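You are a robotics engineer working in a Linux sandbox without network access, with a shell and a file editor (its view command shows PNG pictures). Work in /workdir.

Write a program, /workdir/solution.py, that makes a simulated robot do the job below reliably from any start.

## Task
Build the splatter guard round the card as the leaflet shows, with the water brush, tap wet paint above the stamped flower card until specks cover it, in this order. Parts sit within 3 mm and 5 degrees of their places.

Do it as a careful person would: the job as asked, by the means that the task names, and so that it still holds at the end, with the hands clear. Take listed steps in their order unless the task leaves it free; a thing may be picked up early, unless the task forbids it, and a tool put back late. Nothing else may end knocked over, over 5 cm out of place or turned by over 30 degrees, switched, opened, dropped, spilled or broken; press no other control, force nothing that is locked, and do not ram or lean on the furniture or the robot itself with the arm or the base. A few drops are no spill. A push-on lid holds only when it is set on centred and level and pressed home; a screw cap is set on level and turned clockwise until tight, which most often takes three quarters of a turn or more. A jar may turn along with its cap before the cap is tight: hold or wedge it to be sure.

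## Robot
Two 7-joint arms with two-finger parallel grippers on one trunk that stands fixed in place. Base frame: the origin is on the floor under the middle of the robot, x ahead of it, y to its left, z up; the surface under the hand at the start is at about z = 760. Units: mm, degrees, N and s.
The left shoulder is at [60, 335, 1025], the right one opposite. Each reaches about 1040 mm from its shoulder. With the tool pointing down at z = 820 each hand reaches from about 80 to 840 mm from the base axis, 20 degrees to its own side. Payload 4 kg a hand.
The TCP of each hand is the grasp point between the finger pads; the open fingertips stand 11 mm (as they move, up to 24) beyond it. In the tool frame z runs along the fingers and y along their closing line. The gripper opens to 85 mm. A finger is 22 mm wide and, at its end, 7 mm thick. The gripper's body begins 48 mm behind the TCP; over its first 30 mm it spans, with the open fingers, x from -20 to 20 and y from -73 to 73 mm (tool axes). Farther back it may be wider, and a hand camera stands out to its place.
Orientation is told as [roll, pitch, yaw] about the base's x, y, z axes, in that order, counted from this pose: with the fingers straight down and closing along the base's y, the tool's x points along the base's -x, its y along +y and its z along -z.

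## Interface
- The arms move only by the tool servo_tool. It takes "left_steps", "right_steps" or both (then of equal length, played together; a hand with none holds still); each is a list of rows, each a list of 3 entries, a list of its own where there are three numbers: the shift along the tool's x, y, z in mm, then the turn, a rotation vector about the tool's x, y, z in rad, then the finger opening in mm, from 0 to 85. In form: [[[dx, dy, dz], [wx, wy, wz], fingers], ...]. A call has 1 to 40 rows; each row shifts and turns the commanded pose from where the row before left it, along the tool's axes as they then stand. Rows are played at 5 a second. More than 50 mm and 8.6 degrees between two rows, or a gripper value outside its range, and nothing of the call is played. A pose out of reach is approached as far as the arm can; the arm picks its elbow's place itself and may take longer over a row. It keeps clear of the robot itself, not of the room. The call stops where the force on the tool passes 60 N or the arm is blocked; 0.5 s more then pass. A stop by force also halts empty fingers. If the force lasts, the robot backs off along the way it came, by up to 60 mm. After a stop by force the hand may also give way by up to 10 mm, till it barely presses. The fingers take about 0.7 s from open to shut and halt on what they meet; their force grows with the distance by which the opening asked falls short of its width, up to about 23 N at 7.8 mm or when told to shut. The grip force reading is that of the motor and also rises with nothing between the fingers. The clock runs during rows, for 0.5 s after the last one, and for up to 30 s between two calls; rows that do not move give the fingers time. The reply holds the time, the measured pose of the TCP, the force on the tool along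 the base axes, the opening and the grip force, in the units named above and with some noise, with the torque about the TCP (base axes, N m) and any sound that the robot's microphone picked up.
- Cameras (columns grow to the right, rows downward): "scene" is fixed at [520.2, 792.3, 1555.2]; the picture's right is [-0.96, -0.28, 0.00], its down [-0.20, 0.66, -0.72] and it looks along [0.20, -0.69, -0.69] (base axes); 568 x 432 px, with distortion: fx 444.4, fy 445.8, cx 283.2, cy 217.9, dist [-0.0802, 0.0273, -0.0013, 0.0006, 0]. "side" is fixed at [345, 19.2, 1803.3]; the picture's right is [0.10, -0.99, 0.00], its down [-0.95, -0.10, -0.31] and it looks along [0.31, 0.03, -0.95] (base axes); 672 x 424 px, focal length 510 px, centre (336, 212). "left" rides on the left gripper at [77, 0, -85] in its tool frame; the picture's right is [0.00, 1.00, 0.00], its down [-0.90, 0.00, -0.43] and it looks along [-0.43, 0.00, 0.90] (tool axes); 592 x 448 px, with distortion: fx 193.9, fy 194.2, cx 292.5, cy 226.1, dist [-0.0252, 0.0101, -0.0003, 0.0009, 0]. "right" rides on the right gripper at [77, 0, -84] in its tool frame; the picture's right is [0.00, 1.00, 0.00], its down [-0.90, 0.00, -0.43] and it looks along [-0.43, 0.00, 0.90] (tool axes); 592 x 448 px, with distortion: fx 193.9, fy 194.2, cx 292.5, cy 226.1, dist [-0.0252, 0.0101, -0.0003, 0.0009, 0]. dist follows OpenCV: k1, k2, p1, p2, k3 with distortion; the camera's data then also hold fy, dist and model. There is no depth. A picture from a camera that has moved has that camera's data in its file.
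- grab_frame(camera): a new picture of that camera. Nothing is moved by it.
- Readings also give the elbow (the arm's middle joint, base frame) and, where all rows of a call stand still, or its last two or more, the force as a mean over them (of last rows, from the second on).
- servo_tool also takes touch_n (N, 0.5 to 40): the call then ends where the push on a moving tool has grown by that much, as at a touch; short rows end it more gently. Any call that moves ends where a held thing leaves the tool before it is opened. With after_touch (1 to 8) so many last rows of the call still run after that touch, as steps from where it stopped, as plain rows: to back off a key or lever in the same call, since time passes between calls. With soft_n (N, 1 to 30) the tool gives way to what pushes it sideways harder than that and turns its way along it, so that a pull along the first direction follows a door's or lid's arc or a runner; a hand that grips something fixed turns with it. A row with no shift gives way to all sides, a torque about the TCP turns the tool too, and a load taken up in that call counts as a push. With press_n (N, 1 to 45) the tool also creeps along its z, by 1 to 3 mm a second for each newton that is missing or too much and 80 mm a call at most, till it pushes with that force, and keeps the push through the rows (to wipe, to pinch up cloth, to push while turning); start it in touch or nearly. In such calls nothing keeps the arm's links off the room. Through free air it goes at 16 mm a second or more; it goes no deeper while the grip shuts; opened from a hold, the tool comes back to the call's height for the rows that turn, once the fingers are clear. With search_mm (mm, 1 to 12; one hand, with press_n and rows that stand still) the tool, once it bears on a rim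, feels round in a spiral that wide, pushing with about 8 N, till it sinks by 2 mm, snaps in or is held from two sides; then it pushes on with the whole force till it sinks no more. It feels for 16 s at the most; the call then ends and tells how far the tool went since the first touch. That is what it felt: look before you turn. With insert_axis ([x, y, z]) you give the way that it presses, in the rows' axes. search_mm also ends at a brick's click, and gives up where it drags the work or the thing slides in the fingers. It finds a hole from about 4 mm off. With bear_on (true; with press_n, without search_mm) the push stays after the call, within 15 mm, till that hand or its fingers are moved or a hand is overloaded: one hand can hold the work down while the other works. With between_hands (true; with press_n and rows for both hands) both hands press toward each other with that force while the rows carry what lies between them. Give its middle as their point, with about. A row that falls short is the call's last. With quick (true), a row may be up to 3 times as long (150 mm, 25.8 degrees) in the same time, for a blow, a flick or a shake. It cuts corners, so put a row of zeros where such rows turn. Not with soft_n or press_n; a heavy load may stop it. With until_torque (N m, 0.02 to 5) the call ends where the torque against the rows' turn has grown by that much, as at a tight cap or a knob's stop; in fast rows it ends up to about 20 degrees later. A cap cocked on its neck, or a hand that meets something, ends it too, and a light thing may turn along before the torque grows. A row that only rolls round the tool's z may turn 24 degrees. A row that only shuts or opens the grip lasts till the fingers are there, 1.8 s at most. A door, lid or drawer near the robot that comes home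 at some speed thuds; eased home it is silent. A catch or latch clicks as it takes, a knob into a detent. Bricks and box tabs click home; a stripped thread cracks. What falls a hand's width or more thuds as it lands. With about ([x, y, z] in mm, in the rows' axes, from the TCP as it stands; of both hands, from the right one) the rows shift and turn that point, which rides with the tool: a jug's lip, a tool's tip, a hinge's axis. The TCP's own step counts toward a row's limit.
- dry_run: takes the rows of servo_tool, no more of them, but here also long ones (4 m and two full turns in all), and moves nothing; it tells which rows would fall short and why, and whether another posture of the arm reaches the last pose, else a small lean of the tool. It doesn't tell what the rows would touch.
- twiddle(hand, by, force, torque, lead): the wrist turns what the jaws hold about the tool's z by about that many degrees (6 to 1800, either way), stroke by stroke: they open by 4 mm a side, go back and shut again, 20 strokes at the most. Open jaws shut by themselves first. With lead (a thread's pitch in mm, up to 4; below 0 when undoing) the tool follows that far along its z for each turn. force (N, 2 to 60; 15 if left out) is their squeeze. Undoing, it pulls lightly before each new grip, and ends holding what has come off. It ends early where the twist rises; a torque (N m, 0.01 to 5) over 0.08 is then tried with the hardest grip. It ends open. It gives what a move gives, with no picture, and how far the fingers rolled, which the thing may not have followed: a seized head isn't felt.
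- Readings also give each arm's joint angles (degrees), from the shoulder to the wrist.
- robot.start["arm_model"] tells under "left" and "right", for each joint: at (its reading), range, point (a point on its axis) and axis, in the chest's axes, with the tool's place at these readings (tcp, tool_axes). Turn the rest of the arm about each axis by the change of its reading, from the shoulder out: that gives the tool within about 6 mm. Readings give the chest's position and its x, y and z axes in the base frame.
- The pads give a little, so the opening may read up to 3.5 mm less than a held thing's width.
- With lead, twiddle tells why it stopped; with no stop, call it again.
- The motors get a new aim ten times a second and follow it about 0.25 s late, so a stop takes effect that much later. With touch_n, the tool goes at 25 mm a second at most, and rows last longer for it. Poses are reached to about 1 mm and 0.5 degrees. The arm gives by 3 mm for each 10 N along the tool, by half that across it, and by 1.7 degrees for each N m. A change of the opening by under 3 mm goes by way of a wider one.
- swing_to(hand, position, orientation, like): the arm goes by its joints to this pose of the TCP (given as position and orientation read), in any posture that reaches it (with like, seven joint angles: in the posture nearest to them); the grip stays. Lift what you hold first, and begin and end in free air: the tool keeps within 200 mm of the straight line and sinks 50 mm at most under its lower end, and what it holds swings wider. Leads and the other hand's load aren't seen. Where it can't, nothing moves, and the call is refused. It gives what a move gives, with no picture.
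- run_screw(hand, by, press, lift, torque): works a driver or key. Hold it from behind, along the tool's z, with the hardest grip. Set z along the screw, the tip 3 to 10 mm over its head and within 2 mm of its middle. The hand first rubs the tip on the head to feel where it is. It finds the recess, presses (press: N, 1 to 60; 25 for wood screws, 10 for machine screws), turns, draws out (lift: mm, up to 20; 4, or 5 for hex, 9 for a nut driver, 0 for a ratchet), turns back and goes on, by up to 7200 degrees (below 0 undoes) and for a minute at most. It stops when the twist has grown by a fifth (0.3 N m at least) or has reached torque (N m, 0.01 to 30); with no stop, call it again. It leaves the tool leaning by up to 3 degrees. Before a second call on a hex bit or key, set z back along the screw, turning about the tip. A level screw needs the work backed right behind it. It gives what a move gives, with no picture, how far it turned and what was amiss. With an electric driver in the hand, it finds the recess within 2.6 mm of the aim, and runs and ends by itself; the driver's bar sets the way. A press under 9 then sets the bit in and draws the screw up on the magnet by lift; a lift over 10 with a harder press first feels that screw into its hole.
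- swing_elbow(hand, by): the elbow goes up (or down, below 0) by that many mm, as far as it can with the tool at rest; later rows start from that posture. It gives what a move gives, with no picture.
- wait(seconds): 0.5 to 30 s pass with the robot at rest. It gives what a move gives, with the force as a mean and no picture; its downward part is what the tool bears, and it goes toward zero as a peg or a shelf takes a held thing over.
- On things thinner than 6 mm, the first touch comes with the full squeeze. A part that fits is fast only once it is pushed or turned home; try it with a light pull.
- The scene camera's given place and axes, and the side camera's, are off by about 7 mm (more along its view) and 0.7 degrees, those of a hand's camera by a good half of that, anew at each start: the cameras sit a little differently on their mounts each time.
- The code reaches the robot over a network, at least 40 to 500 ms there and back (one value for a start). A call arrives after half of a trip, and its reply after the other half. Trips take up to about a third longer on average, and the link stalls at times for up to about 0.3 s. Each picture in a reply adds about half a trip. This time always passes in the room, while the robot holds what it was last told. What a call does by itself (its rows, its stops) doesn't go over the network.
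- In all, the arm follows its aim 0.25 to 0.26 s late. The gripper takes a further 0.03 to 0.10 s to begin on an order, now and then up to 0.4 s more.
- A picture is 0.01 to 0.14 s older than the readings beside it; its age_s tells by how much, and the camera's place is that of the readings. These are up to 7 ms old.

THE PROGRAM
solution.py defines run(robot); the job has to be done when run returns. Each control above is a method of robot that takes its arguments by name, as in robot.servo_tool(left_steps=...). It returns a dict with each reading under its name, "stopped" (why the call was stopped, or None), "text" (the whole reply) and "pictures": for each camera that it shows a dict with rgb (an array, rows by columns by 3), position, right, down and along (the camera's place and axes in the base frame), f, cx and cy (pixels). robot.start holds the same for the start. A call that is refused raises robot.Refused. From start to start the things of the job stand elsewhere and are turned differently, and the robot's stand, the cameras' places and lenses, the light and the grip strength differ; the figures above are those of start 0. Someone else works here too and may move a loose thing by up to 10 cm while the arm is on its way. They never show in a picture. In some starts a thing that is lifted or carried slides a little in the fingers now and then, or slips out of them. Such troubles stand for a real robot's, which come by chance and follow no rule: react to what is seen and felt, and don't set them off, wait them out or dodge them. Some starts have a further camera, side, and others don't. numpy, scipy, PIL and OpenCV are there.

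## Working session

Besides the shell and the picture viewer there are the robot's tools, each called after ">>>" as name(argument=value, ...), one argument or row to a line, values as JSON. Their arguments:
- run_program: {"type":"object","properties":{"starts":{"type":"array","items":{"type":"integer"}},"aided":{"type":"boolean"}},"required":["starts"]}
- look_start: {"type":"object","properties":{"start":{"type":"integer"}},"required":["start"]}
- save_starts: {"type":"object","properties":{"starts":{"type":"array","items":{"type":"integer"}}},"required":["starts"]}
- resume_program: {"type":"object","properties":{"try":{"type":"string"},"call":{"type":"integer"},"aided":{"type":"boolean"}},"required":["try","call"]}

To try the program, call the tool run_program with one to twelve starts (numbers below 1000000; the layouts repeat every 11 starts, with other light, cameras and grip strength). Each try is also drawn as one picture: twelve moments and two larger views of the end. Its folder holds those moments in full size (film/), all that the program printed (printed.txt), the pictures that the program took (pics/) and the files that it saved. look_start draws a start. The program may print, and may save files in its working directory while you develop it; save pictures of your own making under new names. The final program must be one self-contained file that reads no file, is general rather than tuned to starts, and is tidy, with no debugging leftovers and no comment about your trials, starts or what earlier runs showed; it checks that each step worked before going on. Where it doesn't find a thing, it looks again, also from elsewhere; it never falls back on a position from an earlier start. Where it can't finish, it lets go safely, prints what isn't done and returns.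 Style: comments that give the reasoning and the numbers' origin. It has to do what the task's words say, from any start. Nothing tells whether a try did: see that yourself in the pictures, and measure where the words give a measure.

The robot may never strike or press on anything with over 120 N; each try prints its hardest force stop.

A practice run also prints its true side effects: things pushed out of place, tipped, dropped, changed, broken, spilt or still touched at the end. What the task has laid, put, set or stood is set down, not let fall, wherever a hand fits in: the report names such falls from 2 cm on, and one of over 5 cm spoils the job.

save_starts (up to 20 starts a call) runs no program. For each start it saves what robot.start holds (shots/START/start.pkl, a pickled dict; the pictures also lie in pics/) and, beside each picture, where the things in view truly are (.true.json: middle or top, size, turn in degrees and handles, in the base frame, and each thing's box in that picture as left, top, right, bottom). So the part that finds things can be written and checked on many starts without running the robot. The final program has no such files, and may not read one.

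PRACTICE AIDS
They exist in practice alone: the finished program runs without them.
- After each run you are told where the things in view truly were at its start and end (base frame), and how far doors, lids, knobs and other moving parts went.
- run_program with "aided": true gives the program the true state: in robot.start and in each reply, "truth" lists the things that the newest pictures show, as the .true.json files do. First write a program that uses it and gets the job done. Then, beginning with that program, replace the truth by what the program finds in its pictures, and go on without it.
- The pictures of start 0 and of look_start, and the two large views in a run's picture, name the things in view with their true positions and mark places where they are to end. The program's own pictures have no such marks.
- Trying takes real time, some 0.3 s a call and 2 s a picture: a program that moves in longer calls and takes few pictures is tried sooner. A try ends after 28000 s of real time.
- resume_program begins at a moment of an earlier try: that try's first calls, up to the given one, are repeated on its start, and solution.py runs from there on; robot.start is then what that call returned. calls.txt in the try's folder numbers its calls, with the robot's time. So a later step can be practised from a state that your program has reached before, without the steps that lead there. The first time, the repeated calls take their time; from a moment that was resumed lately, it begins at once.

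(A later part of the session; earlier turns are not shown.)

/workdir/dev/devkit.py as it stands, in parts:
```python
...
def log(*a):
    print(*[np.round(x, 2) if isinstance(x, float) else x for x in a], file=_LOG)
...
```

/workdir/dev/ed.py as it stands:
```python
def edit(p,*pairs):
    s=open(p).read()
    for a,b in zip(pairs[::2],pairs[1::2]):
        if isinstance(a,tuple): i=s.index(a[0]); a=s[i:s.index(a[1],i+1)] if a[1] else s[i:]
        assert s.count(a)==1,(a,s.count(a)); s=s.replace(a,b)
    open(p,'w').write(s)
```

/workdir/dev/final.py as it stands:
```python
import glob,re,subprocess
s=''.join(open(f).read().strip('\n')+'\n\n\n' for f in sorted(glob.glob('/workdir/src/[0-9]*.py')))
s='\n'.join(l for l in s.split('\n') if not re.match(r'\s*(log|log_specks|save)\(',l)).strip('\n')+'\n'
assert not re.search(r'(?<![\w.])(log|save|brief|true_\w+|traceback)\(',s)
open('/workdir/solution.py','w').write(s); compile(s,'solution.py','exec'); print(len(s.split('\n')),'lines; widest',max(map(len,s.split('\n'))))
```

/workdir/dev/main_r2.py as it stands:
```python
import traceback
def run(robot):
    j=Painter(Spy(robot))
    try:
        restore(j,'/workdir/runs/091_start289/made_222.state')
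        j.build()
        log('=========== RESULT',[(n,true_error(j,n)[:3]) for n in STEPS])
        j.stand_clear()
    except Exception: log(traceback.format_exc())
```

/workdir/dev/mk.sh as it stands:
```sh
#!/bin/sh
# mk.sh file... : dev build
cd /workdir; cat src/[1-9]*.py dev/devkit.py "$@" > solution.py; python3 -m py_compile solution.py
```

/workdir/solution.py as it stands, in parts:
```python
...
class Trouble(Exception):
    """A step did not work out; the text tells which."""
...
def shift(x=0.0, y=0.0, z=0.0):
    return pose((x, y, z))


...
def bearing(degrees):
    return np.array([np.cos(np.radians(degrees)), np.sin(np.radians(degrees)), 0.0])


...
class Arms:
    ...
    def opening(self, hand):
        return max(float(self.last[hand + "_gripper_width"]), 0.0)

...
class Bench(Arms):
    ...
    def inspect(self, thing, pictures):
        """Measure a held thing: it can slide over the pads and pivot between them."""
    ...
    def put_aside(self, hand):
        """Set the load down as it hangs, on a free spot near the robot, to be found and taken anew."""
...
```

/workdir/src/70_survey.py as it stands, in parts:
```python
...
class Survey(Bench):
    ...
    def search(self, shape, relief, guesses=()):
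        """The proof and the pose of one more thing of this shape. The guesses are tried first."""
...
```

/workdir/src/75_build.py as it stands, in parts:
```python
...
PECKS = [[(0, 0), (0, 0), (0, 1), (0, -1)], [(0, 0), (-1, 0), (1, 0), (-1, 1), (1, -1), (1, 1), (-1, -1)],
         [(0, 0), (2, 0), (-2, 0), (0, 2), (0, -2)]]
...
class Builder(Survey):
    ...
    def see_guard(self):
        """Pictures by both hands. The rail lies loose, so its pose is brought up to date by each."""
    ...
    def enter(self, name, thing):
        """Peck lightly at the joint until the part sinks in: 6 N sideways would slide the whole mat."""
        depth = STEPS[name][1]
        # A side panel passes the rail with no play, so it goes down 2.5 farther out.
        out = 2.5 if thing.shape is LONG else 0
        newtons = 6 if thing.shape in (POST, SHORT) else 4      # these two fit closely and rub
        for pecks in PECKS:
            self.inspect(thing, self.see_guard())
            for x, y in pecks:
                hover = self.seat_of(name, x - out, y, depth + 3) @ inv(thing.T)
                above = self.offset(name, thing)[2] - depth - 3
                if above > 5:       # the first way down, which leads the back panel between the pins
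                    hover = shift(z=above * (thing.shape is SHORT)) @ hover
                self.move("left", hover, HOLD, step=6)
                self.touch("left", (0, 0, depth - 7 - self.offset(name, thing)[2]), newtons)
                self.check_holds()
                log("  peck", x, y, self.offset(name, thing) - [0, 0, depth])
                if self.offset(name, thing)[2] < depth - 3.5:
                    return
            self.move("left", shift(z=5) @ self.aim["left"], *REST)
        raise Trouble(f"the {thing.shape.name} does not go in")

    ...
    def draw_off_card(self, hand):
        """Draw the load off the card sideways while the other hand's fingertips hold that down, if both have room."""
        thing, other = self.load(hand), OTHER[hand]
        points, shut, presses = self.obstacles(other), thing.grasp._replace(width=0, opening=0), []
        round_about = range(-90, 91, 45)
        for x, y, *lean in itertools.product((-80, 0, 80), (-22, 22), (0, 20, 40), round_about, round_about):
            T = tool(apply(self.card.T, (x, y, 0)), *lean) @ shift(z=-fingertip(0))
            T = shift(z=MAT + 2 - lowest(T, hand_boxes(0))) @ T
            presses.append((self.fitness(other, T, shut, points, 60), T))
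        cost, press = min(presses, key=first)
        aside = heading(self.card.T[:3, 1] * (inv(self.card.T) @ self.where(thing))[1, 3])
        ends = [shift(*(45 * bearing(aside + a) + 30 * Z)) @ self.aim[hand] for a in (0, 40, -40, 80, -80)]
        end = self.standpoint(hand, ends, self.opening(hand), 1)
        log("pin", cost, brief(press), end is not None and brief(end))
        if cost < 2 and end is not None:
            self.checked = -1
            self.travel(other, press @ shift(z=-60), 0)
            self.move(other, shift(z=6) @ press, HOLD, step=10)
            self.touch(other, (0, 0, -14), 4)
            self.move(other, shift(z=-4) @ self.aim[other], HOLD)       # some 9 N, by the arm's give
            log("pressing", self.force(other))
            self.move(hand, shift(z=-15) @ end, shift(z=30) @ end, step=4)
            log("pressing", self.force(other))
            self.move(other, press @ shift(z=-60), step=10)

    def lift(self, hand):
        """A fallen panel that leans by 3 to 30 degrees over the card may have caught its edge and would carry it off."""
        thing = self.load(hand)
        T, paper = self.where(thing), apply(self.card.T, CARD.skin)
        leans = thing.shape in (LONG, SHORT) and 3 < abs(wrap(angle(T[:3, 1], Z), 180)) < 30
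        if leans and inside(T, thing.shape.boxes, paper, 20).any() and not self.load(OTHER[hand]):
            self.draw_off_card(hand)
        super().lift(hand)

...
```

>>> resume_program(
  try="091_start289",
  call=222,
  aided=true,
)

```text
start 289: the program ran to its end; ended at 490 s after 21 calls; force stops 0; side effects: guard side0 is still touched; picture: runs/099_start289/film.png
truly, at the start (base frame, mm): grooved post middle [653.0, -344.0, 801.0], turned 88.0 degrees; long guard panel middle [591.0, -85.0, 805.0], turned 0.0 degrees; grooved post middle [608.0, -352.0, 801.0], turned -80.0 degrees; long guard panel middle [591.0, -123.0, 805.0], turned 0.0 degrees; short guard panel middle [587.0, -161.0, 798.0], turned 0.0 degrees; wooden guard brace middle [587.0, -250.0, 774.0], turned 0.0 degrees; wooden tapping rod middle [587.0, -286.0, 786.0], turned -90.0 degrees; water brush middle [610.0, 16.0, 770.0], turned 90.0 degrees; stamped flower card middle [643.0, 178.0, 763.0], its own corners [[535.0, 222.0, 763.0], [536.0, 133.0, 763.0], [752.0, 135.0, 763.0], [751.0, 223.0, 763.0]], 100% lying open; small project board middle [587.0, -185.0, 773.0], turned -90.0 degrees; water brush head middle [540.0, 16.0, 770.0], turned 90.0 degrees; sponge middle [745.0, -425.0, 776.0]; paper towel middle [775.0, -280.0, 760.0], its own corners [[721.0, -219.0, 760.0], [710.0, -329.0, 760.0], [829.0, -341.0, 760.0], [840.0, -232.0, 760.0]], 100% lying open; cutting mat middle [701.0, 250.0, 761.0], turned -90.0 degrees
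truly, at the end (base frame, mm): grooved post middle [776.0, 259.0, 808.0], turned -91.0 degrees; long guard panel middle [619.0, 86.0, 870.0], turned -3.0 degrees; grooved post middle [776.0, 99.0, 808.0], turned 0.0 degrees; long guard panel middle [666.0, 259.0, 799.0], turned 0.0 degrees; short guard panel middle [776.0, 178.0, 806.0], turned 90.0 degrees; wooden guard brace middle [587.0, -250.0, 774.0], turned 0.0 degrees; wooden tapping rod middle [587.0, -286.0, 786.0], turned -90.0 degrees; water brush middle [610.0, 16.0, 770.0], turned 90.0 degrees; stamped flower card middle [649.0, 180.0, 763.0], its own corners [[537.0, 211.0, 763.0], [548.0, 123.0, 764.0], [762.0, 149.0, 763.0], [751.0, 237.0, 763.0]], 100% lying open; cutting mat middle [701.0, 250.0, 761.0], turned -90.0 degrees; green guard rail middle [776.0, 179.0, 770.0], turned -90.0 degrees; water brush head middle [540.0, 16.0, 770.0], turned 90.0 degrees; water brush tuft middle [509.0, 16.0, 770.0], turned to 0.0 degrees (shut 0.0, open 65.0); splatter guard leaflet middle [884.0, 260.0, 902.0], turned -90.0 degrees; porcelain palette middle [620.0, 435.0, 771.0], turned -55.0 degrees; brush cover middle [856.0, -6.0, 771.0], turned 20.0 degrees
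truly, parts that move: water brush tuft turns from 0 (shut) to 65 (open) degrees: 0 at the start, 0 to 0 on the way, 0 at the end
```

```bash
cd /workdir && R=099_start289; tail -n +13 runs/$R/log.txt | grep -v "pic\|^  " | cut -c1-220
```

```text
#232 t462.2  R1 [538.3, 135.2, 784.2] F[-0.7, 0.4, 0.5] w79.2   
#233 t464.4  R8 [538.4, 135.4, 779.0] F[0.2, -0.3, 1.4] w79.9 {'touch_n': 2.0} {'stopped': 'stopped in row 8 (right hand): the force on the tool changed by as much as '} 
#234 t466.1  R2 [538.7, 135.5, 780.9] F[1.2, -1.3, 3.0] w73.0   
pin 0.85 [721.3 214.4 792.2] rpy[-165.6  -14.   -91.8] [535.2  90.5 809. ] rpy[-176.2    0.1   -3.9]
#235 t474.4  L20 [706.3, 228.9, 847.1] F[0.0, 0.2, 0.2] w0.0 q[-21, 57, -49, 75, 38, 48, 61] e1257   cpu2.9
#236 t476.5  L7 [721.1, 213.4, 797.6] F[0.3, 0.4, 0.3] w0.0   
#237 t479.3  L12 [722.4, 214.6, 789.8] F[-0.8, -0.3, 1.4] w0.0 {'touch_n': 4.0} {'stopped': 'stopped in row 11 (left hand): the force on the tool changed by as much as '} 
#238 t480.3  L2 [722.5, 214.5, 789.5] F[-0.3, -0.4, 6.0] w0.0   
pressing [-0.3 -0.4  6. ]
#239 t485.7  R24 [535.1, 89.9, 840.8] F[-0.6, 0.2, -0.7] w73.0 q[41, 53, 1, 62, -4, 63, -42] e1282   
pressing [-1.2 -0.7  5.8]
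#240 t487.7  L7 [706.5, 228.9, 848.3] F[-0.4, 0.7, -1.1] w0.0   
#241 t489.7  R6 [535.0, 90.7, 883.2] F[-0.2, 0.7, -0.5] w73.0   
('TRUE', [([649.0, 180.0, 763.0], None, None)])
Traceback (most recent call last):
KeyError
```

```bash
cd /workdir && sed -i "s/# some 9 N, by the arm's give/# some 6 N, by the arm's give/" src/75_build.py && sh dev/mk.sh dev/main_r2.py
```

```text
(no output)
```

>>> resume_program(
  try="091_start289",
  call=222,
  aided=true,
)

```text
start 289: the program ran to its end; ended at 944 s after 251 calls; force stops 0; side effects: none; picture: runs/100_start289/film.png
truly, at the start (base frame, mm): grooved post middle [653.0, -344.0, 801.0], turned 88.0 degrees; long guard panel middle [591.0, -85.0, 805.0], turned 0.0 degrees; grooved post middle [608.0, -352.0, 801.0], turned -80.0 degrees; long guard panel middle [591.0, -123.0, 805.0], turned 0.0 degrees; short guard panel middle [587.0, -161.0, 798.0], turned 0.0 degrees; wooden guard brace middle [587.0, -250.0, 774.0], turned 0.0 degrees; wooden tapping rod middle [587.0, -286.0, 786.0], turned -90.0 degrees; water brush middle [610.0, 16.0, 770.0], turned 90.0 degrees; stamped flower card middle [643.0, 178.0, 763.0], its own corners [[535.0, 222.0, 763.0], [536.0, 133.0, 763.0], [752.0, 135.0, 763.0], [751.0, 223.0, 763.0]], 100% lying open; small project board middle [587.0, -185.0, 773.0], turned -90.0 degrees; water brush head middle [540.0, 16.0, 770.0], turned 90.0 degrees; sponge middle [745.0, -425.0, 776.0]; paper towel middle [775.0, -280.0, 760.0], its own corners [[721.0, -219.0, 760.0], [710.0, -329.0, 760.0], [829.0, -341.0, 760.0], [840.0, -232.0, 760.0]], 100% lying open; cutting mat middle [701.0, 250.0, 761.0], turned -90.0 degrees
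truly, at the end (base frame, mm): grooved post middle [776.0, 259.0, 808.0], turned -91.0 degrees; long guard panel middle [666.0, 99.0, 799.0], turned 0.0 degrees; grooved post middle [776.0, 99.0, 808.0], turned 0.0 degrees; long guard panel middle [666.0, 259.0, 799.0], turned 0.0 degrees; short guard panel middle [776.0, 179.0, 806.0], turned 90.0 degrees; wooden guard brace middle [776.0, 179.0, 842.0], turned 90.0 degrees; wooden tapping rod middle [596.0, 180.0, 823.0], turned 180.0 degrees; water brush middle [610.0, 16.0, 770.0], turned 90.0 degrees; stamped flower card middle [648.0, 187.0, 763.0], its own corners [[538.0, 227.0, 763.0], [542.0, 138.0, 764.0], [757.0, 147.0, 763.0], [754.0, 235.0, 763.0]], 100% lying open; water brush head middle [540.0, 16.0, 770.0], turned 90.0 degrees; water brush tuft middle [509.0, 16.0, 770.0], turned to 0.0 degrees (shut 0.0, open 65.0); cutting mat middle [701.0, 250.0, 761.0], turned -90.0 degrees; rinse jar middle [800.0, -150.0, 801.0], turned -90.0 degrees; brush cover middle [856.0, -6.0, 771.0], turned 20.0 degrees; small project board middle [587.0, -185.0, 773.0], turned -90.0 degrees; green guard rail middle [776.0, 179.0, 770.0], turned -90.0 degrees
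truly, parts that move: water brush tuft turns from 0 (shut) to 65 (open) degrees: 0 at the start, 0 to 0 on the way, 0 at the end
Mishap: the brace sticks.
Mishap: the brace sticks.
Mishap: the brace sticks.
Mishap: the rod sticks.
Mishap: the rod sticks.
Mishap: the rod sticks.
```

```bash
cd /workdir && R=100_start289; grep "MISHAP\|RESULT\|^card\|=====\| off \|pin\|pressing\|^drag" runs/$R/log.txt | cut -c1-600
```

```text
===== right side
pin 0.85 [721.3 214.4 792.2] rpy[-165.6  -14.   -91.8] [535.4  90.2 808.8] rpy[-176.2    0.    -3.9]
pressing [-0.8 -0.8  5.3]
pressing [-0.4 -1.1  6. ]
  off right side 0.6 True
  off left post 0.45 True
  off right post 0.4 True
  off back 0.43 True
  off left side 1.02 True
  off right side 1.34 True
card [647.  187.  763.5] rpy[-0.  -0.   2.1] [113.97  56.09   0.1 ]
===== top
MISHAP the brace sticks
===== top
MISHAP the brace sticks
===== top
MISHAP the brace sticks
  off left post 0.53 True
  off right post 0.25 True
  off back 0.51 True
  off left side 3.89 False
  off right side 1.95 True
card [647.2 187.  763.5] rpy[-0.  -0.   2.3] [114.21  56.2    0.15]
===== left side
  off left side 0.94 True
===== top
  off top 0.56 True
===== bar
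MISHAP the rod sticks
===== bar
MISHAP the rod sticks
===== bar
MISHAP the rod sticks
  off left post 0.51 True
  off right post 0.87 True
  off back 0.77 True
  off right side 4.13 False
  off left side 1.02 True
  off top 0.66 True
card [647.  186.8 763.5] rpy[-0.  -0.   2.3] [114.42  56.52   0.16]
===== right side
  off right side 1.75 True
===== bar
  off bar 0.81 True
  off left post 0.94 True
  off right post 0.66 True
  off back 0.61 True
  off left side 0.93 True
  off top 0.65 True
  off right side 1.33 True
  off bar 1.14 True
card [647.  187.1 763.5] rpy[-0.  -0.   2.3] [114.47  56.49   0.22]
=========== RESULT [('left post', (array([ 0. ,  0. , -0.5]), -91.0, 0)), ('right post', (array([ 0. ,  0. , -0.5]), 0.0, 0)), ('back', (array([ 0. ,  0. , -0.5]), 90.0, 0)), ('left side', (array([ 0.3,  0. , -0.5]), 0.0, 0)), ('right side', (array([ 0.3,  0. , -0.5]), 0.0, 0)), ('top', (array([0., 0., 0.]), 90.0, 0)), ('bar', (array([0. , 1. , 0.5]), 180.0, 90))]
```

```bash
cd /workdir && R=100_start289; awk '/===== top/{c++} c>=1' runs/$R/log.txt | grep -v " pic " | sed "s/{'stopped': 'stopped in row/STOP/; s/(left hand).*//; s/q\[.*e1[0-9]*//" | cut -c1-170 | sed -n 1,135p
```

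```text
===== top
SAVED top call 271
plan brace 4.87 [('[-44.1   0.   22.2] rpy[180. -15.   0.]', 31), ('[29.9  2.7  6.5] rpy[-153.1  -32.   164.9]', 42)]
#272 t541.5  L9 [449.2, 480.4, 1000.4] F[0.0, 0.2, -0.5] w85.4    cpu1.8
#273 t546.3  R16 [528.0, -248.3, 852.0] F[-0.3, 0.7, -0.5] w31.5    
  refit brace [-1.64 -0.41 -0.08  0.    0.   -0.05] 0.95 rival [(array([-1.2 , -0.43, -0.94, -0.  ,  0.02, -0.04]), 1.0)]
#275 t547.7  R2 [530.4, -249.1, 835.6] F[-0.1, -0.3, -0.7] w31.5   
#276 t550.3  R10 [541.3, -249.8, 797.5] F[-0.4, 0.0, 0.3] w31.5 {'touch_n': 8.0}  
#277 t551.5  R2 [541.4, -250.1, 797.8] F[0.5, 0.5, 0.2] w24.2   
#278 t553.3  R6 [541.2, -249.6, 840.4] F[0.0, -0.4, 0.1] w24.2   
#279 t556.8  R14 [485.7, -195.7, 874.6] F[0.0, 0.1, -0.5] w24.2    
#280 t562.2  L19 [510.0, -97.3, 923.0] F[0.3, -0.3, 0.0] w42.0    
  refit brace [-0.18  0.22 -2.09 -0.    0.04  0.12] 0.82 rival []
#283 t564.2  L2 [509.7, -104.2, 906.4] F[-0.4, -0.2, -0.6] w42.0   
#284 t566.8  L10 [509.6, -123.1, 870.6] F[-0.5, -0.3, 1.0] w42.0 {'touch_n': 8.0}  
#285 t568.2  L2 [509.4, -122.7, 871.7] F[-0.3, 0.1, 0.6] w25.7   
#286 t569.4  R2 [485.4, -196.1, 874.6] F[-0.2, 0.1, -0.1] w41.0   
#287 t571.0  R5 [484.5, -228.0, 935.9] F[0.2, 0.2, 0.8] w41.0   
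  tight route left -1.22
#288 t574.6  L14 [773.4, 208.5, 895.9] F[-0.3, -0.4, -0.5] w23.6    
#289 t577.7  R10 [658.7, 1.4, 919.0] F[-0.3, 0.0, -0.2] w85.0    
  guard [ 0.01  0.66  0.01  0.    0.   -0.07] 0.59
  right sees [ 0.17 -0.9  -0.81 -0.06] 0.62
  drift [-0.1   0.01  0.01  0.01  0.   -0.09]
  refit brace [ 0.67 -0.53 -1.23  0.38  0.1  -0.33] 0.32 rival [(array([ 2.89, -1.32, -5.93,  0.51,  0.07, -0.58]), 0.48)]
  refit brace [ 0.67 -0.53 -1.23  0.38  0.1  -0.33] 0.32 rival [(array([ 2.89, -1.32, -5.93,  0.51,  0.07, -0.58]), 0.48)]
#292 t584.9  L7 [773.6, 209.4, 870.3] F[-0.3, 1.2, 5.8] w10.0   cpu4.9
#293 t586.2  L13 [773.8, 209.6, 870.6] F[-1.2, 0.2, 1.0] w10.0 {'touch_n': 4.0} STOP 4 
  peck 0 0 [1.09 0.2  8.54]
#294 t587.2  L2 [773.9, 209.8, 870.2] F[-0.8, 0.5, 7.4] w10.0   
#295 t588.9  L13 [774.2, 210.5, 870.0] F[-0.5, -0.5, 0.6] w10.0 {'touch_n': 4.0} STOP 5 
  peck 0 0 [1.61 1.15 7.76]
#296 t589.9  L2 [774.4, 210.1, 869.5] F[0.4, -1.0, 5.5] w10.0   
#297 t592.3  L12 [774.9, 210.6, 865.9] F[0.8, -0.3, 1.4] w10.0 {'touch_n': 4.0} STOP 9 
  peck 0 1 [2.33 1.3  3.48]
#298 t593.3  L2 [774.4, 209.7, 865.8] F[0.8, -0.3, 1.9] w10.0   
#299 t595.0  L9 [773.9, 209.6, 865.8] F[0.8, 1.2, 1.7] w10.0 {'touch_n': 4.0} STOP 5 
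  peck 0 -1 [1.4  0.32 3.34]
#300 t596.2  L3 [773.4, 209.3, 869.9] F[0.1, 0.4, 0.1] w10.0   
  guard [-0.03 -0.44  0.01  0.    0.   -0.58] 0.49
  right sees [-0.44 -0.33 -0.65  0.07] 0.56
  drift [-0.15 -0.17  0.01  0.01 -0.   -0.39]
  refit brace [-0.06 -0.44 -1.04 -0.3  -0.61  0.49] 0.19 rival [(array([ 4.01, -3.54, -7.15,  2.94,  0.23, -2.1 ]), 0.36)]
  refit brace [-0.06 -0.44 -1.04 -0.3  -0.61  0.49] 0.19 rival [(array([ 4.01, -3.54, -7.15,  2.94,  0.23, -2.1 ]), 0.36)]
#303 t602.7  L3 [768.0, 204.7, 872.1] F[-0.1, 0.0, -0.3] w10.0   cpu5.0
#304 t605.4  L9 [768.4, 204.3, 865.1] F[-0.4, 0.0, 0.6] w10.0 {'touch_n': 4.0} STOP 9 
  peck 0 0 [ 0.72  0.3  -4.03]
#305 t606.8  L5 [768.5, 204.4, 864.9] F[-0.2, -0.3, 1.8] w10.0 {'touch_n': 5.0} STOP 4 
  down [0.96 0.42 8.82]
MISHAP the brace sticks
#306 t608.6  L6 [768.3, 204.9, 906.3] F[-0.3, 0.3, -0.1] w10.0   
===== top
SAVED top call 306
plan brace 0.03 [('[25.2  8.5 14.2] rpy[-149.4  -30.9  165.4]', 42)]
#307 t609.9  L3 [767.4, 204.3, 903.0] F[0.0, 0.3, -0.7] w10.0   
  guard [-0.03  0.87  0.01  0.    0.   -0.39] 0.66
  right sees [ 0.19 -1.22 -0.81  0.25] 0.66
  drift [-0.08 -0.04  0.01  0.01 -0.   -0.35]
  refit brace [-0.07 -0.09 -0.23 -0.06 -0.19  0.12] 0.31 rival []
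  refit brace [-0.07 -0.09 -0.23 -0.06 -0.19  0.12] 0.31 rival []
#310 t617.2  L7 [768.0, 204.7, 874.5] F[0.3, 1.0, 3.3] w10.0   cpu5.0
#311 t620.1  L11 [767.9, 204.8, 864.9] F[-0.5, 1.0, 1.1] w10.0 {'touch_n': 4.0} STOP 11 
  peck 0 0 [ 0.46 -0.55 -4.43]
#312 t621.5  L5 [767.8, 205.1, 865.0] F[-0.1, 0.0, 0.3] w10.0 {'touch_n': 5.0} STOP 4 
  down [ 0.36 -0.26  8.68]
MISHAP the brace sticks
#313 t623.3  L6 [767.8, 204.9, 906.7] F[0.2, -0.6, -1.1] w10.0   
===== top
SAVED top call 313
plan brace 0.03 [('[25.3  8.5 14.4] rpy[-149.4  -31.1  165.3]', 42)]
#314 t624.6  L3 [767.9, 205.2, 902.2] F[-0.7, 0.2, 0.1] w10.0   
  guard [-0.02  1.1   0.01  0.   -0.   -0.32] 0.64
  right sees [ 0.28 -1.36 -1.    0.19] 0.65
  drift [-0.02  0.1   0.01  0.01 -0.   -0.32]
  refit brace [ 0.04  0.03  0.06 -0.32  0.23  0.11] 0.31 rival []
  refit brace [ 0.04  0.03  0.06 -0.32  0.23  0.11] 0.31 rival []
#317 t631.8  L7 [767.5, 205.8, 872.4] F[0.5, 0.1, 1.0] w10.0   cpu4.8
#318 t634.5  L9 [768.1, 205.4, 865.4] F[0.4, 0.3, 1.1] w10.0 {'touch_n': 4.0} STOP 9 
  peck 0 0 [ 0.44 -0.12 -4.02]
#319 t635.9  L5 [767.9, 205.3, 865.1] F[0.0, -0.8, 1.3] w10.0 {'touch_n': 5.0} STOP 4 
  down [ 0.33 -0.21  8.7 ]
MISHAP the brace sticks
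#320 t637.7  L6 [766.9, 205.8, 906.5] F[0.1, 0.0, 0.1] w10.0   
#321 t641.1  R13 [450.0, -481.0, 1000.5] F[-1.1, 0.2, 0.7] w85.0    
#322 t645.8  L18 [376.3, -197.0, 831.5] F[0.1, 0.5, -0.3] w10.0    
  refit brace [ 0.   -0.05 -0.1   0.1  -0.04 -0.06] 0.08 rival [(array([ -3.03, -15.56, -30.42,  -2.61,   0.51,   2.05]), 0.29)]
  refit brace [ 0.   -0.05 -0.1   0.1  -0.04 -0.06] 0.08 rival [(array([-16.36, -12.06, -21.66,  -0.45, -12.47,   7.17]), 0.3)]
#324 t650.7  L5 [377.4, -197.7, 804.6] F[-0.3, -0.1, -0.9] w10.0   cpu3.2
#325 t653.2  L11 [377.7, -198.6, 798.1] F[0.0, 0.7, 1.2] w10.0 {'touch_n': 2.5} STOP 9 
#326 t656.0  L9 [377.1, -173.4, 841.5] F[1.4, 0.2, 0.0] w41.5    
SAVED lost call 326
#327 t660.2  L17 [450.3, 480.1, 1001.4] F[-0.1, 0.3, 0.1] w41.5    
#328 t664.5  R18 [357.5, -220.7, 907.1] F[0.3, -0.3, -0.1] w85.0    
#330 t668.2  R15 [382.5, -200.8, 907.1] F[0.3, 0.6, 0.1] w85.0    
#332 t672.0  R15 [402.5, -225.5, 907.6] F[0.4, -0.6, -0.8] w85.0    
#334 t675.8  R15 [377.7, -245.2, 907.8] F[-0.5, -0.4, 0.0] w85.0    
search brace 0.91 [ 377.  -224.5  773.4] rpy[90.   0.1 89.9]
  found 0.91 [ 377.  -224.5  773.4] rpy[90.   0.1 89.9] ('TRUE', [([377.0, -225.0, 772.0], 90.0, 90)])
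#336 t683.6  R26 [659.8, 3.7, 918.6] F[0.6, 0.0, -1.1] w85.0    cpu1.8
#337 t686.9  L11 [549.9, 181.9, 919.8] F[-0.3, -0.6, 0.9] w84.6    
  guard [-0.39  0.37  0.01  0.   -0.   -0.19] 0.77
  right sees [ 0.14 -0.68 -0.66  0.21] 0.67
  drift [-0.11  0.08  0.01  0.01 -0.   -0.25]
  refit post [-0.05  0.04  0.02 -0.07 -0.23 -0.22] 0.71 rival []
  sits left post [-0.05  0.04  0.02 -0.07 -0.23 -0.22] 0.71 TRUE (array([ 0. ,  0. , -0.5]), -90.0, 0, [776.0, 179.0, 770.0])
  off left post 0.53 True
  refit post [ 0.2  -0.08 -0.12  0.07 -0.09  0.67] 0.82 rival []
  sits right post [ 0.2  -0.08 -0.12  0.07 -0.09  0.67] 0.82 TRUE (array([ 0. ,  0. , -0.5]), 0.0, 0, [776.0, 179.0, 770.0])
  off right post 0.25 True
  refit short panel [ 0.16 -0.04  0.   -0.13 -0.15  0.17] 0.84 rival []
  sits back [ 0.16 -0.04  0.   -0.13 -0.15  0.17] 0.84 TRUE (array([ 0. ,  0. , -0.5]), 90.0, 0, [776.0, 179.0, 770.0])
  off back 0.51 True
  refit long panel [ 0.98  0.16  0.62  0.4  -0.05  0.07] 0.71 rival [(array([-3.48,  0.13,  0.55,  0.38,  0.32,  0.18]), 0.83)]
  sits left side [-3.48  0.13  0.57  0.39  0.29  0.18] 0.83 TRUE (array([-3.7,  0. , -0.5]), 0.0, 0, [776.0, 179.0, 770.0])
  off left side 3.89 False
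  refit long panel [ 1.05 -0.5   1.43 -0.28  0.66  0.12] 0.73 rival [(array([-4.98, -0.52,  1.46, -0.24,  0.79,  0.09]), 0.85)]
  sits right side [ 1.3  -0.48  1.58 -0.33  0.72  0.11] 0.73 TRUE (array([-4.7, -1. , -0.5]), 0.0, 0, [776.0, 179.0, 770.0])
  off right side 1.95 True
  refit card [ 0.21  0.02  0.02  0.   -0.01  0.19] 0.96 rival []
card [647.2 187.  763.5] rpy[-0.  -0.   2.3] [114.21  56.2    0.15]
===== left side
SAVED left_side call 339
plan long panel 0.1 [('[10.   0.  34.7] rpy[180.   0.   0.]', 19)]
#340 t692.6  R13 [449.2, -481.1, 1000.4] F[0.1, 0.2, -0.3] w85.0    cpu2.2
#341 t696.1  L7 [672.6, 258.3, 890.6] F[0.2, 0.1, -0.2] w19.3   
  refit long panel [ 0.   -0.34 -0.02 -0.   -0.    0.  ] 0.98 rival []
#343 t697.6  L2 [672.2, 259.3, 874.4] F[0.2, -0.5, 0.4] w19.3   
#344 t700.2  L10 [671.2, 259.7, 834.5] F[0.0, -0.3, -0.4] w19.3 {'touch_n': 8.0}  
#345 t701.6  L2 [671.2, 259.5, 834.6] F[0.6, -0.7, 0.2] w3.1   
#346 t705.2  R15 [658.1, 2.3, 920.3] F[-0.3, 0.4, -0.4] w85.0    
  guard [-0.21  0.21  0.01  0.   -0.   -0.22] 0.57
  right sees [ 0.18 -0.58 -0.47  0.23] 0.67
  drift [-0.11  0.03  0.01  0.01 -0.   -0.2 ]
  refit long panel [ 0.21  0.04 -0.16 -0.07 -0.66 -0.02] 0.8 rival []
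  lined up [-3.66  0.54  0.48]
```

```bash
cd /workdir && cat runs/08[4-9]*/printed.txt runs/09[01]*/printed.txt | grep Mishap | cut -c1-90 | sort | uniq -c | sort -rn; ls -d runs/08[4-9]* runs/09[01]* | wc -l; grep -l "brace sticks\|brace does not go" runs/*/printed.txt; python3 - <<'E'
import glob,re,numpy as np
n=0
for f in sorted(glob.glob('/workdir/runs/*/log.txt')):
    if int(f.split('/')[-2][:3])<70: continue
    L=open(f).read().split('\n')
    for i,l in enumerate(L):
        m=re.match(r'  sits (left side|right side|bar) \[(.*?)\] (\S+) TRUE ?(.*)',l)
        if m:
            n+=1
            r=re.search(r'refit .*? \[(.*?)\] (\S+) rival \[\(array\(\[(.*?)\]\), (\S+)\)',L[i-1])
            if r:
                fx=float(m[2].split()[0]); rx=float(r[3].split(',')[0])
                if abs(fx-rx)>1.5: print(f.split('/')[-2],m[1],'final',fx,m[3],'tight',r[2],'rival',rx,r[4],m[4][:40])
print(n)
E
```

```text
     12 Mishap: no hand can get at the rod.
      5 Mishap: the rod does not sit right.
      5 Mishap: the post left the left hand.
      5 Mishap: the brush left the left hand.
      4 Mishap: the long panel sticks.
      4 Mishap: the long panel left the left hand.
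      4 Mishap: the long panel does not sit right.
      3 Mishap: the card is not where it was.
      2 Mishap: the short panel left the right hand.
      2 Mishap: the post is not to be found.
      2 Mishap: the palette is not where it was.
      2 Mishap: the fingers met something on their way to the brace.
      2 Mishap: the brace left the right hand.
      2 Mishap: no hand can get at the brush.
      1 Mishap: the short panel has shifted, so the grasp is to be chosen anew.
      1 Mishap: the rod has shifted, so the grasp is to be chosen anew.
      1 Mishap: the post left the right hand.
      1 Mishap: the post is not where it was.
      1 Mishap: the long panel has shifted, so the grasp is to be chosen anew.
      1 Mishap: the fingers missed the brace.
      1 Mishap: the fingers met something on their way to the long panel.
      1 Mishap: the brush has shifted, so the grasp is to be chosen anew.
      1 Mishap: the brace is not where it was.
      1 Mishap: no hand can get at the post.
      1 Mishap: no hand can get at the long panel.
52
runs/100_start289/printed.txt
077_start222 bar final 0.2 0.71 tight 0.71 rival 7.62 0.78 
077_start222 bar final 0.21 0.72 tight 0.72 rival 8.7 0.79 
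080_start225 bar final -2.15 0.83 tight 0.83 rival -4.15 0.93 
100_start289 right side final 1.3 0.73 tight 0.73 rival -4.98 0.85 (array([-4.7, -1. , -0.5]), 0.0, 0, [776
480
```

```bash
cd /workdir && grep -c "no hand can get at the rod" runs/08[4-9]*/printed.txt runs/09[01]*/printed.txt | grep -v ":0"; R=100_start289; awk '/===== bar/{c++} c>=1' runs/$R/log.txt | grep -v " pic " | sed "s/{'stopped': 'stopped in row/STOP/; s/(left hand).*//; s/q\[.*e1[0-9]*//" | cut -c1-170 | sed -n 18,62p; cat src/80_paint.py
```

```text
runs/087_start254/printed.txt:12
#395 t802.9  L9 [597.5, 188.8, 855.3] F[0.2, 1.0, 0.3] w10.1 {'touch_n': 4.0} STOP 9 
  peck 0 0 [ 0.85 -0.12 -2.51]
#396 t803.9  L2 [597.5, 188.8, 861.0] F[-0.4, 1.0, 0.2] w10.1   
#397 t806.4  L9 [597.6, 188.2, 854.0] F[0.8, -0.2, 0.2] w10.1 {'touch_n': 4.0} STOP 9 
  peck 0 0 [ 0.79 -0.72 -3.81]
#398 t807.9  L5 [597.7, 188.7, 852.0] F[-0.5, -0.4, 0.7] w10.1 {'touch_n': 5.0} STOP 4 
  down [ 0.85 -0.31 12.24]
MISHAP the rod sticks
#399 t809.7  L6 [596.8, 188.6, 895.1] F[-0.4, -0.2, 0.1] w10.1   
===== bar
SAVED bar call 399
plan rod 0.0 [('[ 9.1  0.  17.3] rpy[180.  -21.9 179.9]', 26)]
#400 t811.0  L3 [596.3, 188.9, 892.4] F[-0.9, 0.4, -0.2] w10.1   
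  guard [ 0.43  0.18  0.01  0.   -0.01 -0.22] 0.75
  right sees [-0.81 -0.37 -0.79  0.29] 0.69
  drift [-0.03  0.04  0.01  0.01 -0.01 -0.07]
  refit rod [ 0.04 -0.    1.11  0.    2.81 -0.04] 0.76 rival [(array([ 0.15, -0.01,  1.01,  0.  ,  3.  , -0.04]), 0.8)]
#403 t814.1  L7 [596.3, 188.1, 861.0] F[0.0, 0.0, 0.4] w10.1   
#404 t816.3  L10 [596.3, 188.2, 856.1] F[0.6, -0.3, 0.4] w10.1 {'touch_n': 4.0} STOP 8 
  peck 0 0 [-0.03  0.33 -1.02]
#405 t817.3  L2 [595.9, 187.6, 860.2] F[0.0, -0.1, 0.3] w10.1   
#406 t819.6  L9 [596.6, 188.4, 855.3] F[0.4, -0.1, 0.4] w10.1 {'touch_n': 4.0} STOP 8 
  peck 0 0 [ 0.16  0.5  -1.81]
#407 t820.6  L2 [596.8, 189.0, 860.0] F[1.0, -1.1, 0.1] w10.1   
#408 t823.2  L9 [596.2, 189.1, 852.8] F[0.7, 0.2, -0.6] w10.1 {'touch_n': 4.0} STOP 9 
  peck 0 1 [-0.31  1.17 -4.29]
#409 t825.0  L5 [597.0, 189.5, 848.8] F[-0.8, 0.5, 0.6] w10.1 {'touch_n': 5.0} STOP 5 
  down [0.53 1.54 9.72]
MISHAP the rod sticks
#410 t826.8  L6 [596.2, 189.4, 890.9] F[-1.0, 0.7, -0.1] w10.1   
===== bar
SAVED bar call 410
plan rod 0.0 [('[ 8.2  0.  16.6] rpy[180. -19. 180.]', 26)]
#411 t828.1  L3 [596.0, 187.9, 890.5] F[-0.6, 0.4, 0.1] w10.1   
  guard [ 0.73  0.72  0.01  0.   -0.01 -0.22] 0.75
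  right sees [-1.11 -0.65 -0.95  0.26] 0.69
  drift [ 0.03  0.15  0.01  0.01 -0.01 -0.08]
  refit rod [-0.25  0.07  0.47 -0.    1.02 -0.09] 0.58 rival [(array([-0.15,  0.07, -2.06, -0.  ,  6.35, -0.1 ]), 0.75)]
#414 t831.2  L7 [597.0, 186.9, 858.7] F[0.4, 0.4, -0.2] w10.1   
#415 t833.4  L8 [596.7, 186.9, 851.8] F[-0.8, -0.2, 3.3] w10.1 {'touch_n': 4.0}  
  peck 0 0 [ 0.05 -0.07 -4.62]
#416 t834.7  L4 [596.4, 186.4, 849.3] F[-0.2, 0.2, 0.2] w10.1 {'touch_n': 5.0} STOP 4 
  down [-0.23 -0.54 10.87]
MISHAP the rod sticks
#417 t836.6  L6 [596.7, 186.6, 892.1] F[-0.5, 0.3, 0.0] w10.1   


# ---------------------------------------------------------------- spattering the card

# The knocks work the brush down across the pads, so it starts 3 above their middle.
PEN = jaws(tips_at((0, 0, -3), X, 13), X, -Y)
ASIDE = (-40, 125)      # from the card's middle: where a drop from the brush does no harm
TIP = 107.0         # the tuft's end in the brush's frame
# The arms follow rows at 5 a second by about two thirds, so 82 mm each way knock
# the brush's head smartly on one open finger and on the other, 36 from the middle.
STROKE = 82 * np.array([0.5, -1, 1, -1, 1, -1, 1, -1, 1, -0.4, 0, 0, 0])
KNOCK, CLAMP = 69, 58       # where along the brush the right hand taps its head, and where it holds it
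# The card is judged in 6 by 3 cells, each 34 by 26.
CELLS = plane_grid(34 * np.arange(-2.5, 3), 26 * np.arange(-1, 2), 0)[..., :2]
ENOUGH, ENOUGH_EACH = 160, 3
MOST_LOADS = 14     # twice what that takes as a rule


def on_brush(T):
    return Grasp(T, 13, 29, 0, T, True)


def fork(x):
    """The right hand round the brush's head, one finger above it and one below."""
    return jaws((x, 0, 0), Y, -Z) @ shift(z=4)


def nozzle_shift(B, picture):
    """How far the brush stands out beyond pose B, by where its black nozzle ends in the tuft; nan if not seen."""
    xs = np.arange(-25, 25, 0.5)
    # The nozzle is only 4 thick, so five lines side by side are searched for 11 mm of black, then 5 of pink or white.
    lines = plane_grid(93.5 + xs, np.arange(-2, 3), 0)[:, :, None, [0, 2, 1]] + np.outer(np.arange(-11.5, 6), X)
    pink = sample(picture.map("log"), picture.project(apply(B, lines))) @ [2, -1, 0]
    nozzle, tuft = pink[..., :11].max(2), pink[..., -5:].min(2)
    best = np.unravel_index((tuft - 1.5 * nozzle - 0.01 * np.abs(xs)[:, None]).argmax(), tuft.shape)
    log("  nozzle", xs[best[0]], tuft[best] - nozzle[best])
    return xs[best[0]] if tuft[best] - nozzle[best] > 0.5 else np.nan


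def spray(aim):
    """The specks to expect in each cell from one round of taps: some 25, in a slanting cloud 21 short of the tip."""
    return 6 * np.exp(-0.5 * (((CELLS - aim - (-21, 0)) @ turn(Z, -36)[:2, :2] / (33, 18)) ** 2).sum(-1))


class Painter(Builder):
    """The left hand holds the brush like a pen and taps its head between the open fingers of the right."""

    def __init__(self, robot):
        super().__init__(robot)
        self.specks = np.zeros(CELLS.shape[:2])
        self.loads = 0
        self.dry = True
        self.dip_depth = 0.0

    def card_frame(self):
        return level(*self.card.T[:2, 3], MAT + 0.4, heading(self.rail.T[:3, 0]))

    def dab(self, x, height):
        """The left hand's pose with the tuft over the pink paint: steep enough for the well, with the wrist bent."""
        tip = apply(self.palette.T, (x - 11, 27, 0))
        return level(*tip[:2], MAT + height, -35) @ turn(Y, 65) @ shift(-TIP) @ inv(self.brush.T)

    def load_brush(self):
        """Rub the wet tuft in the paint, whose top is about 6 above the mat."""
        self.confirm(self.palette, [self.look("left")])
        rub = [self.dab(x, 5 - self.dip_depth) for x in (-2.5, 2.5) * 6]
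        self.move("left", self.dab(0, 27), HOLD, *rub, self.dab(0, 50), step=10)
        self.loads += 1

    def hands_at(self, B, at=KNOCK, stroke=0.0):
        """Both hands' poses for the brush at B, with the fork that much lower than the brush's head."""
        poses = {"left": B @ inv(self.brush.T), "right": B @ fork(at)}
        # Shaken hard at full stretch, the right arm sinks; there the left one does more of the stroke.
        share = 0.5 - 0.25 * ramp(np.linalg.norm(poses["right"][:3, 3] - SHOULDER["right"]), 820, 970)
        for hand, way in (("left", (1 - share) * stroke * B[:3, 2]), ("right", -share * stroke * B[:3, 2])):
            # Each arm swings from its shoulder, as a nearly straight wrist can't keep up.
            T, arm = poses[hand], poses[hand][:3, 3] - SHOULDER[hand]
            swung = Rotation.from_rotvec(np.cross(arm, way) / (arm @ arm)).as_matrix()
            poses[hand] = pose(T[:3, 3] + way, swung @ T[:3, :3])
        return poses

    def tapping_pose(self, aim):
        """The brush with its tip over the aim, as low as the guard lets the hands swing.

        Its heading suits both wrists; pitch and roll lean the stroke 20 degrees
        toward the back panel, so that paint flung upward stays within the guard.
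        """
        points = self.obstacles("left", other_hand=False)
        for height in range(130, 230, 5):
            B = self.card_frame() @ level(*aim, height, -55) @ turn(Y, 11) @ turn(X, -16) @ shift(-TIP)
            sweep = (self.hands_at(B, stroke=s) for s in STROKE.max() * np.linspace(0.85, -0.85, 7))
            if all(min(self.room(T["right"], 85, points), self.room(T["left"], 13, points, self.brush, 0)) > 18
                   for T in sweep):
                break
        log("  tap pose", aim, height)
        return B

    def into_fork(self, B):
        goals = self.hands_at(B)
        moves = [("right", goals["right"] @ shift(z=-90), 85), ("left", goals["left"])]
        leftward = goals["left"][1, 3] > self.aim["left"][1, 3]
        for move in moves[::-1] if leftward else moves:     # so that the arms don't cross
            self.travel(*move)
        self.move("right", goals["right"], *REST)

    def out_of_fork(self):
        """The right hand draws back, and the left one takes the brush over the palette."""
        self.move("right", self.aim["right"] @ shift(z=-90), 0)
        self.travel("left", self.dab(0, 60))

    def move_both(self, poses, **options):
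        """Returns how far from their last poses the hands end."""
        stopped = self.go_both({hand: [T[hand] for T in poses] + REST for hand in OTHER}, **options)
        self.check_holds()
        off = max(max(apart(poses[-1][hand], self.measured(hand))) for hand in OTHER)
        if stopped or off > 16:
            raise Trouble(f"the hands were held up: {stopped or 'out of reach'}")
        return off

    def carry_to(self, B, at=KNOCK):
        """Both hands together, in equal short steps so that the head stays between the fingers."""
        for _ in range(3):
            back = (self.where(self.brush) - B)[:3, 3]
            shares = np.linspace(1, 0, int(np.linalg.norm(back) // 25) + 2)[1:]
            if self.move_both([self.hands_at(shift(*share * back) @ B, at) for share in shares]) < 6:
                return
            for hand in OTHER:
                self.resync(hand)
        raise Trouble("the hands do not reach")

    def regrip(self, squeeze=False):
        """The right hand holds the head, which sets the brush straight, while the left grips it anew."""
        self.carry_to(self.tapping_pose(ASIDE), CLAMP)
        self.grip("right", self.brush, on_brush(fork(CLAMP)))
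        self.brush.T = self.brush.T @ shift(np.nan_to_num(nozzle_shift(self.where(self.brush), self.look("right"))))
        log("  held", true_brush(self))
        self.move("left", self.where(self.brush) @ PEN, *REST, step=5)
        if squeeze:     # the full grip on the barrel wets the tuft
            self.move("left", 0, *REST, 20.5)
            self.dry = False
        self.grip("left", self.brush, on_brush(PEN))
        self.move("right", 85, *REST)

    def tap(self, aim):
        B = self.tapping_pose(aim)
        self.into_fork(B)
        self.carry_to(B)
        # If the brush has slid, a knock on its soft barrel would pump a blot onto the card.
        if not abs(nozzle_shift(self.where(self.brush), self.look("right"))) < 6:
            self.regrip()
            self.carry_to(B)
        log("  before", true_brush(self), self.last["left_finger_force"])
        self.move_both([self.hands_at(B, stroke=s) for s in STROKE], quick=True, step=149, swing=25)
        for hand in OTHER:      # such long rows end up to 8 off
            self.resync(hand)
        log("  after", self.last["left_finger_force"], self.look("right") and true_brush(self))

    def count_specks(self):
        """The specks in each cell, from a close look through the guard's open end."""
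        frame = self.card_frame()
        views = [frame @ tool((-112, 0, height), tilt, toward, toward)
                 for height in (40, 60, 90) for tilt, toward in ((30, 0), (35, 20), (40, 25), (40, 45))]
        T = self.standpoint("right", views, 0, 8)
        if T is None:
            raise Trouble("there is no view of the card")
        self.travel("right", T)
        picture = self.look("right")
        self.confirm(self.card, [picture])
        frame = self.card_frame()
        grid = apply(frame, plane_grid(np.arange(-102, 102, 0.5), np.arange(-39, 39, 0.5), 0))
        at = picture.project(grid)
        plan = np.log(np.maximum(sample(picture.balanced(), at, cv2.INTER_CUBIC), 1) + 6)
        red, green, _ = cv2.split(cv2.GaussianBlur(plan, (0, 0), 0.8))
        # Pink wider than 4 mm is the flower or a blot. A speck is a small spot that lacks green but not red.
        pink = (red - green > np.median(red - green) + 0.1).astype(np.uint8)
        hidden = (cv2.morphologyEx(pink, cv2.MORPH_OPEN, np.ones((9, 9), np.uint8)) > 0) | ~picture.shows(at)
        for U, boxes in self.screens():
            screened = ray_hits(apply(inv(U), picture.place), apply(inv(U), grid.reshape(-1, 3)), boxes)
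            hidden |= screened.reshape(hidden.shape)
        free = ~ndimage.maximum_filter(hidden, 13)
        depth = hollow(green, 13) - 0.8 * hollow(red, 13)
        peaks = free & (depth > 0.035) & (depth == ndimage.maximum_filter(depth, 5))
        counts, shares = (image.reshape(6, 68, 3, 52).sum((1, 3)) for image in (peaks, free / (68 * 52)))
        log_specks(self, picture, frame, grid[peaks], counts, shares)
        # What the rod or the flower hides is taken to be like the card round it.
        density = ndimage.gaussian_filter(1.0 * counts, 0.6) / (ndimage.gaussian_filter(shares, 0.6) + 0.02)
        return counts + (1 - shares) * density

    def covered(self):
        return self.specks.sum() >= ENOUGH and self.specks.min() >= ENOUGH_EACH

    def spatter(self):
        """Load the brush and tap it where the card has fewest specks, round after round."""
        if self.checked < self.mishaps and not self.brush.hand:     # a falling brush may have hit the guard
            self.build()
        self.fetch(self.brush, lambda g: 0 if g.final and g.plain[2, 0] > 0 else np.inf)
        aims = [aim for aim in itertools.product(range(-70, 101, 10), range(-24, 25, 8))
                if np.linalg.norm(apply(self.card_frame(), (*aim, 150)) - SHOULDER["right"]) < 1005]
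        while not self.covered() and self.loads < MOST_LOADS:
            log("===== load", self.loads, self.dry); save(self, "load")
            wetted = self.dry
            if self.dry:        # only then, as a tuft that is full of water drops blots
                self.into_fork(self.tapping_pose(ASIDE))
                self.regrip(squeeze=True)
                self.out_of_fork()
            self.load_brush()
            self.tap(min(aims, key=lambda aim: np.exp(-(self.specks + spray(aim)) / 4).sum()))
            self.regrip()       # a round can work the brush 10 down the pads, and at 17 it would fall
            self.out_of_fork()
            before, self.specks = self.specks.sum(), self.count_specks()
            self.dry = self.specks.sum() < before + 8
            if wetted and self.dry:     # the tuft did not reach the paint
                self.dip_depth = min(self.dip_depth + 1.5, 4.5)

    def put_back(self, place):
        points = self.obstacles("right", self.brush, other_hand=False)

        def cost(grasp):        # held like a pen, it can't be laid flat
            return np.inf if grasp.final else self.fitness("right", place @ grasp.plain, grasp, points, 40)

        self.fetch(self.brush, cost, "right")
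        self.set_down("right", place)
        self.confirm(self.brush, [self.look("right")])

    def paint(self):
        place = level(*self.brush.T[:3, 3], heading(self.brush.T[:3, 0]))
        self.persist(self.spatter)
        log("===== put back"); save(self, "put")
        self.persist(self.put_back, place)
        if not self.covered():
            print("Not done in full: some of the card still has few specks.")
```

```bash
cd /workdir && python3 - <<'E'
exec(open('dev/ed.py').read())
edit('src/75_build.py','''        for pecks in PECKS:
            self.inspect(thing, self.see_guard())
''','''        for pecks in PECKS:
            pictures = self.see_guard()
            if self.opening("left") < thing.grasp.width - 8:      # far more than the pads give
                self.put_aside("left")
                raise Trouble(f"the {thing.shape.name} rolled over between the fingers")
            self.inspect(thing, pictures)
''','''"""A fallen panel that leans by 3 to 30 degrees over the card may have caught its edge and would carry it off."""''','''"""A fallen panel that leans a little over the card may have caught its edge, and would carry it off."""''',
'''        ends = [shift(*(45 * bearing(aside + a) + 30 * Z))''','''        # Half the card's width frees any edge; rising meanwhile clears what lies beside it.
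        ends = [shift(*(45 * bearing(aside + a) + 30 * Z))''')
E
python3 dev/final.py; python3 dev/lint.py; diff old/final_089.py solution.py; cp solution.py old/final_101.py; cp -r src old/src_101
```

```text
2340 lines; widest 120
unused globals []
unused attrs []
unknown self attrs {'HEADINGS'}
1909c1909,1913
<             self.inspect(thing, self.see_guard())
---
>             pictures = self.see_guard()
>             if self.opening("left") < thing.grasp.width - 8:      # far more than the pads give
>                 self.put_aside("left")
>                 raise Trouble(f"the {thing.shape.name} rolled over between the fingers")
>             self.inspect(thing, pictures)
1990a1995,2026
> 
>     def draw_off_card(self, hand):
>         """Draw the load off the card sideways while the other hand's fingertips hold that down, if both have room."""
>         thing, other = self.load(hand), OTHER[hand]
>         points, shut, presses = self.obstacles(other), thing.grasp._replace(width=0, opening=0), []
>         round_about = range(-90, 91, 45)
>         for x, y, *lean in itertools.product((-80, 0, 80), (-22, 22), (0, 20, 40), round_about, round_about):
>             T = tool(apply(self.card.T, (x, y, 0)), *lean) @ shift(z=-fingertip(0))
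>             T = shift(z=MAT + 2 - lowest(T, hand_boxes(0))) @ T
>             presses.append((self.fitness(other, T, shut, points, 60), T))
>         cost, press = min(presses, key=first)
>         aside = heading(self.card.T[:3, 1] * (inv(self.card.T) @ self.where(thing))[1, 3])
>         # Half the card's width frees any edge; rising meanwhile clears what lies beside it.
>         ends = [shift(*(45 * bearing(aside + a) + 30 * Z)) @ self.aim[hand] for a in (0, 40, -40, 80, -80)]
>         end = self.standpoint(hand, ends, self.opening(hand), 1)
>         if cost < 2 and end is not None:
>             self.checked = -1
>             self.travel(other, press @ shift(z=-60), 0)
>             self.move(other, shift(z=6) @ press, HOLD, step=10)
>             self.touch(other, (0, 0, -14), 4)
>             self.move(other, shift(z=-4) @ self.aim[other], HOLD)       # some 6 N, by the arm's give
>             self.move(hand, shift(z=-15) @ end, shift(z=30) @ end, step=4)
>             self.move(other, press @ shift(z=-60), step=10)
> 
>     def lift(self, hand):
>         """A fallen panel that leans a little over the card may have caught its edge, and would carry it off."""
>         thing = self.load(hand)
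>         T, paper = self.where(thing), apply(self.card.T, CARD.skin)
>         leans = thing.shape in (LONG, SHORT) and 3 < abs(wrap(angle(T[:3, 1], Z), 180)) < 30
>         if leans and inside(T, thing.shape.boxes, paper, 20).any() and not self.load(OTHER[hand]):
>             self.draw_off_card(hand)
>         super().lift(hand)
```

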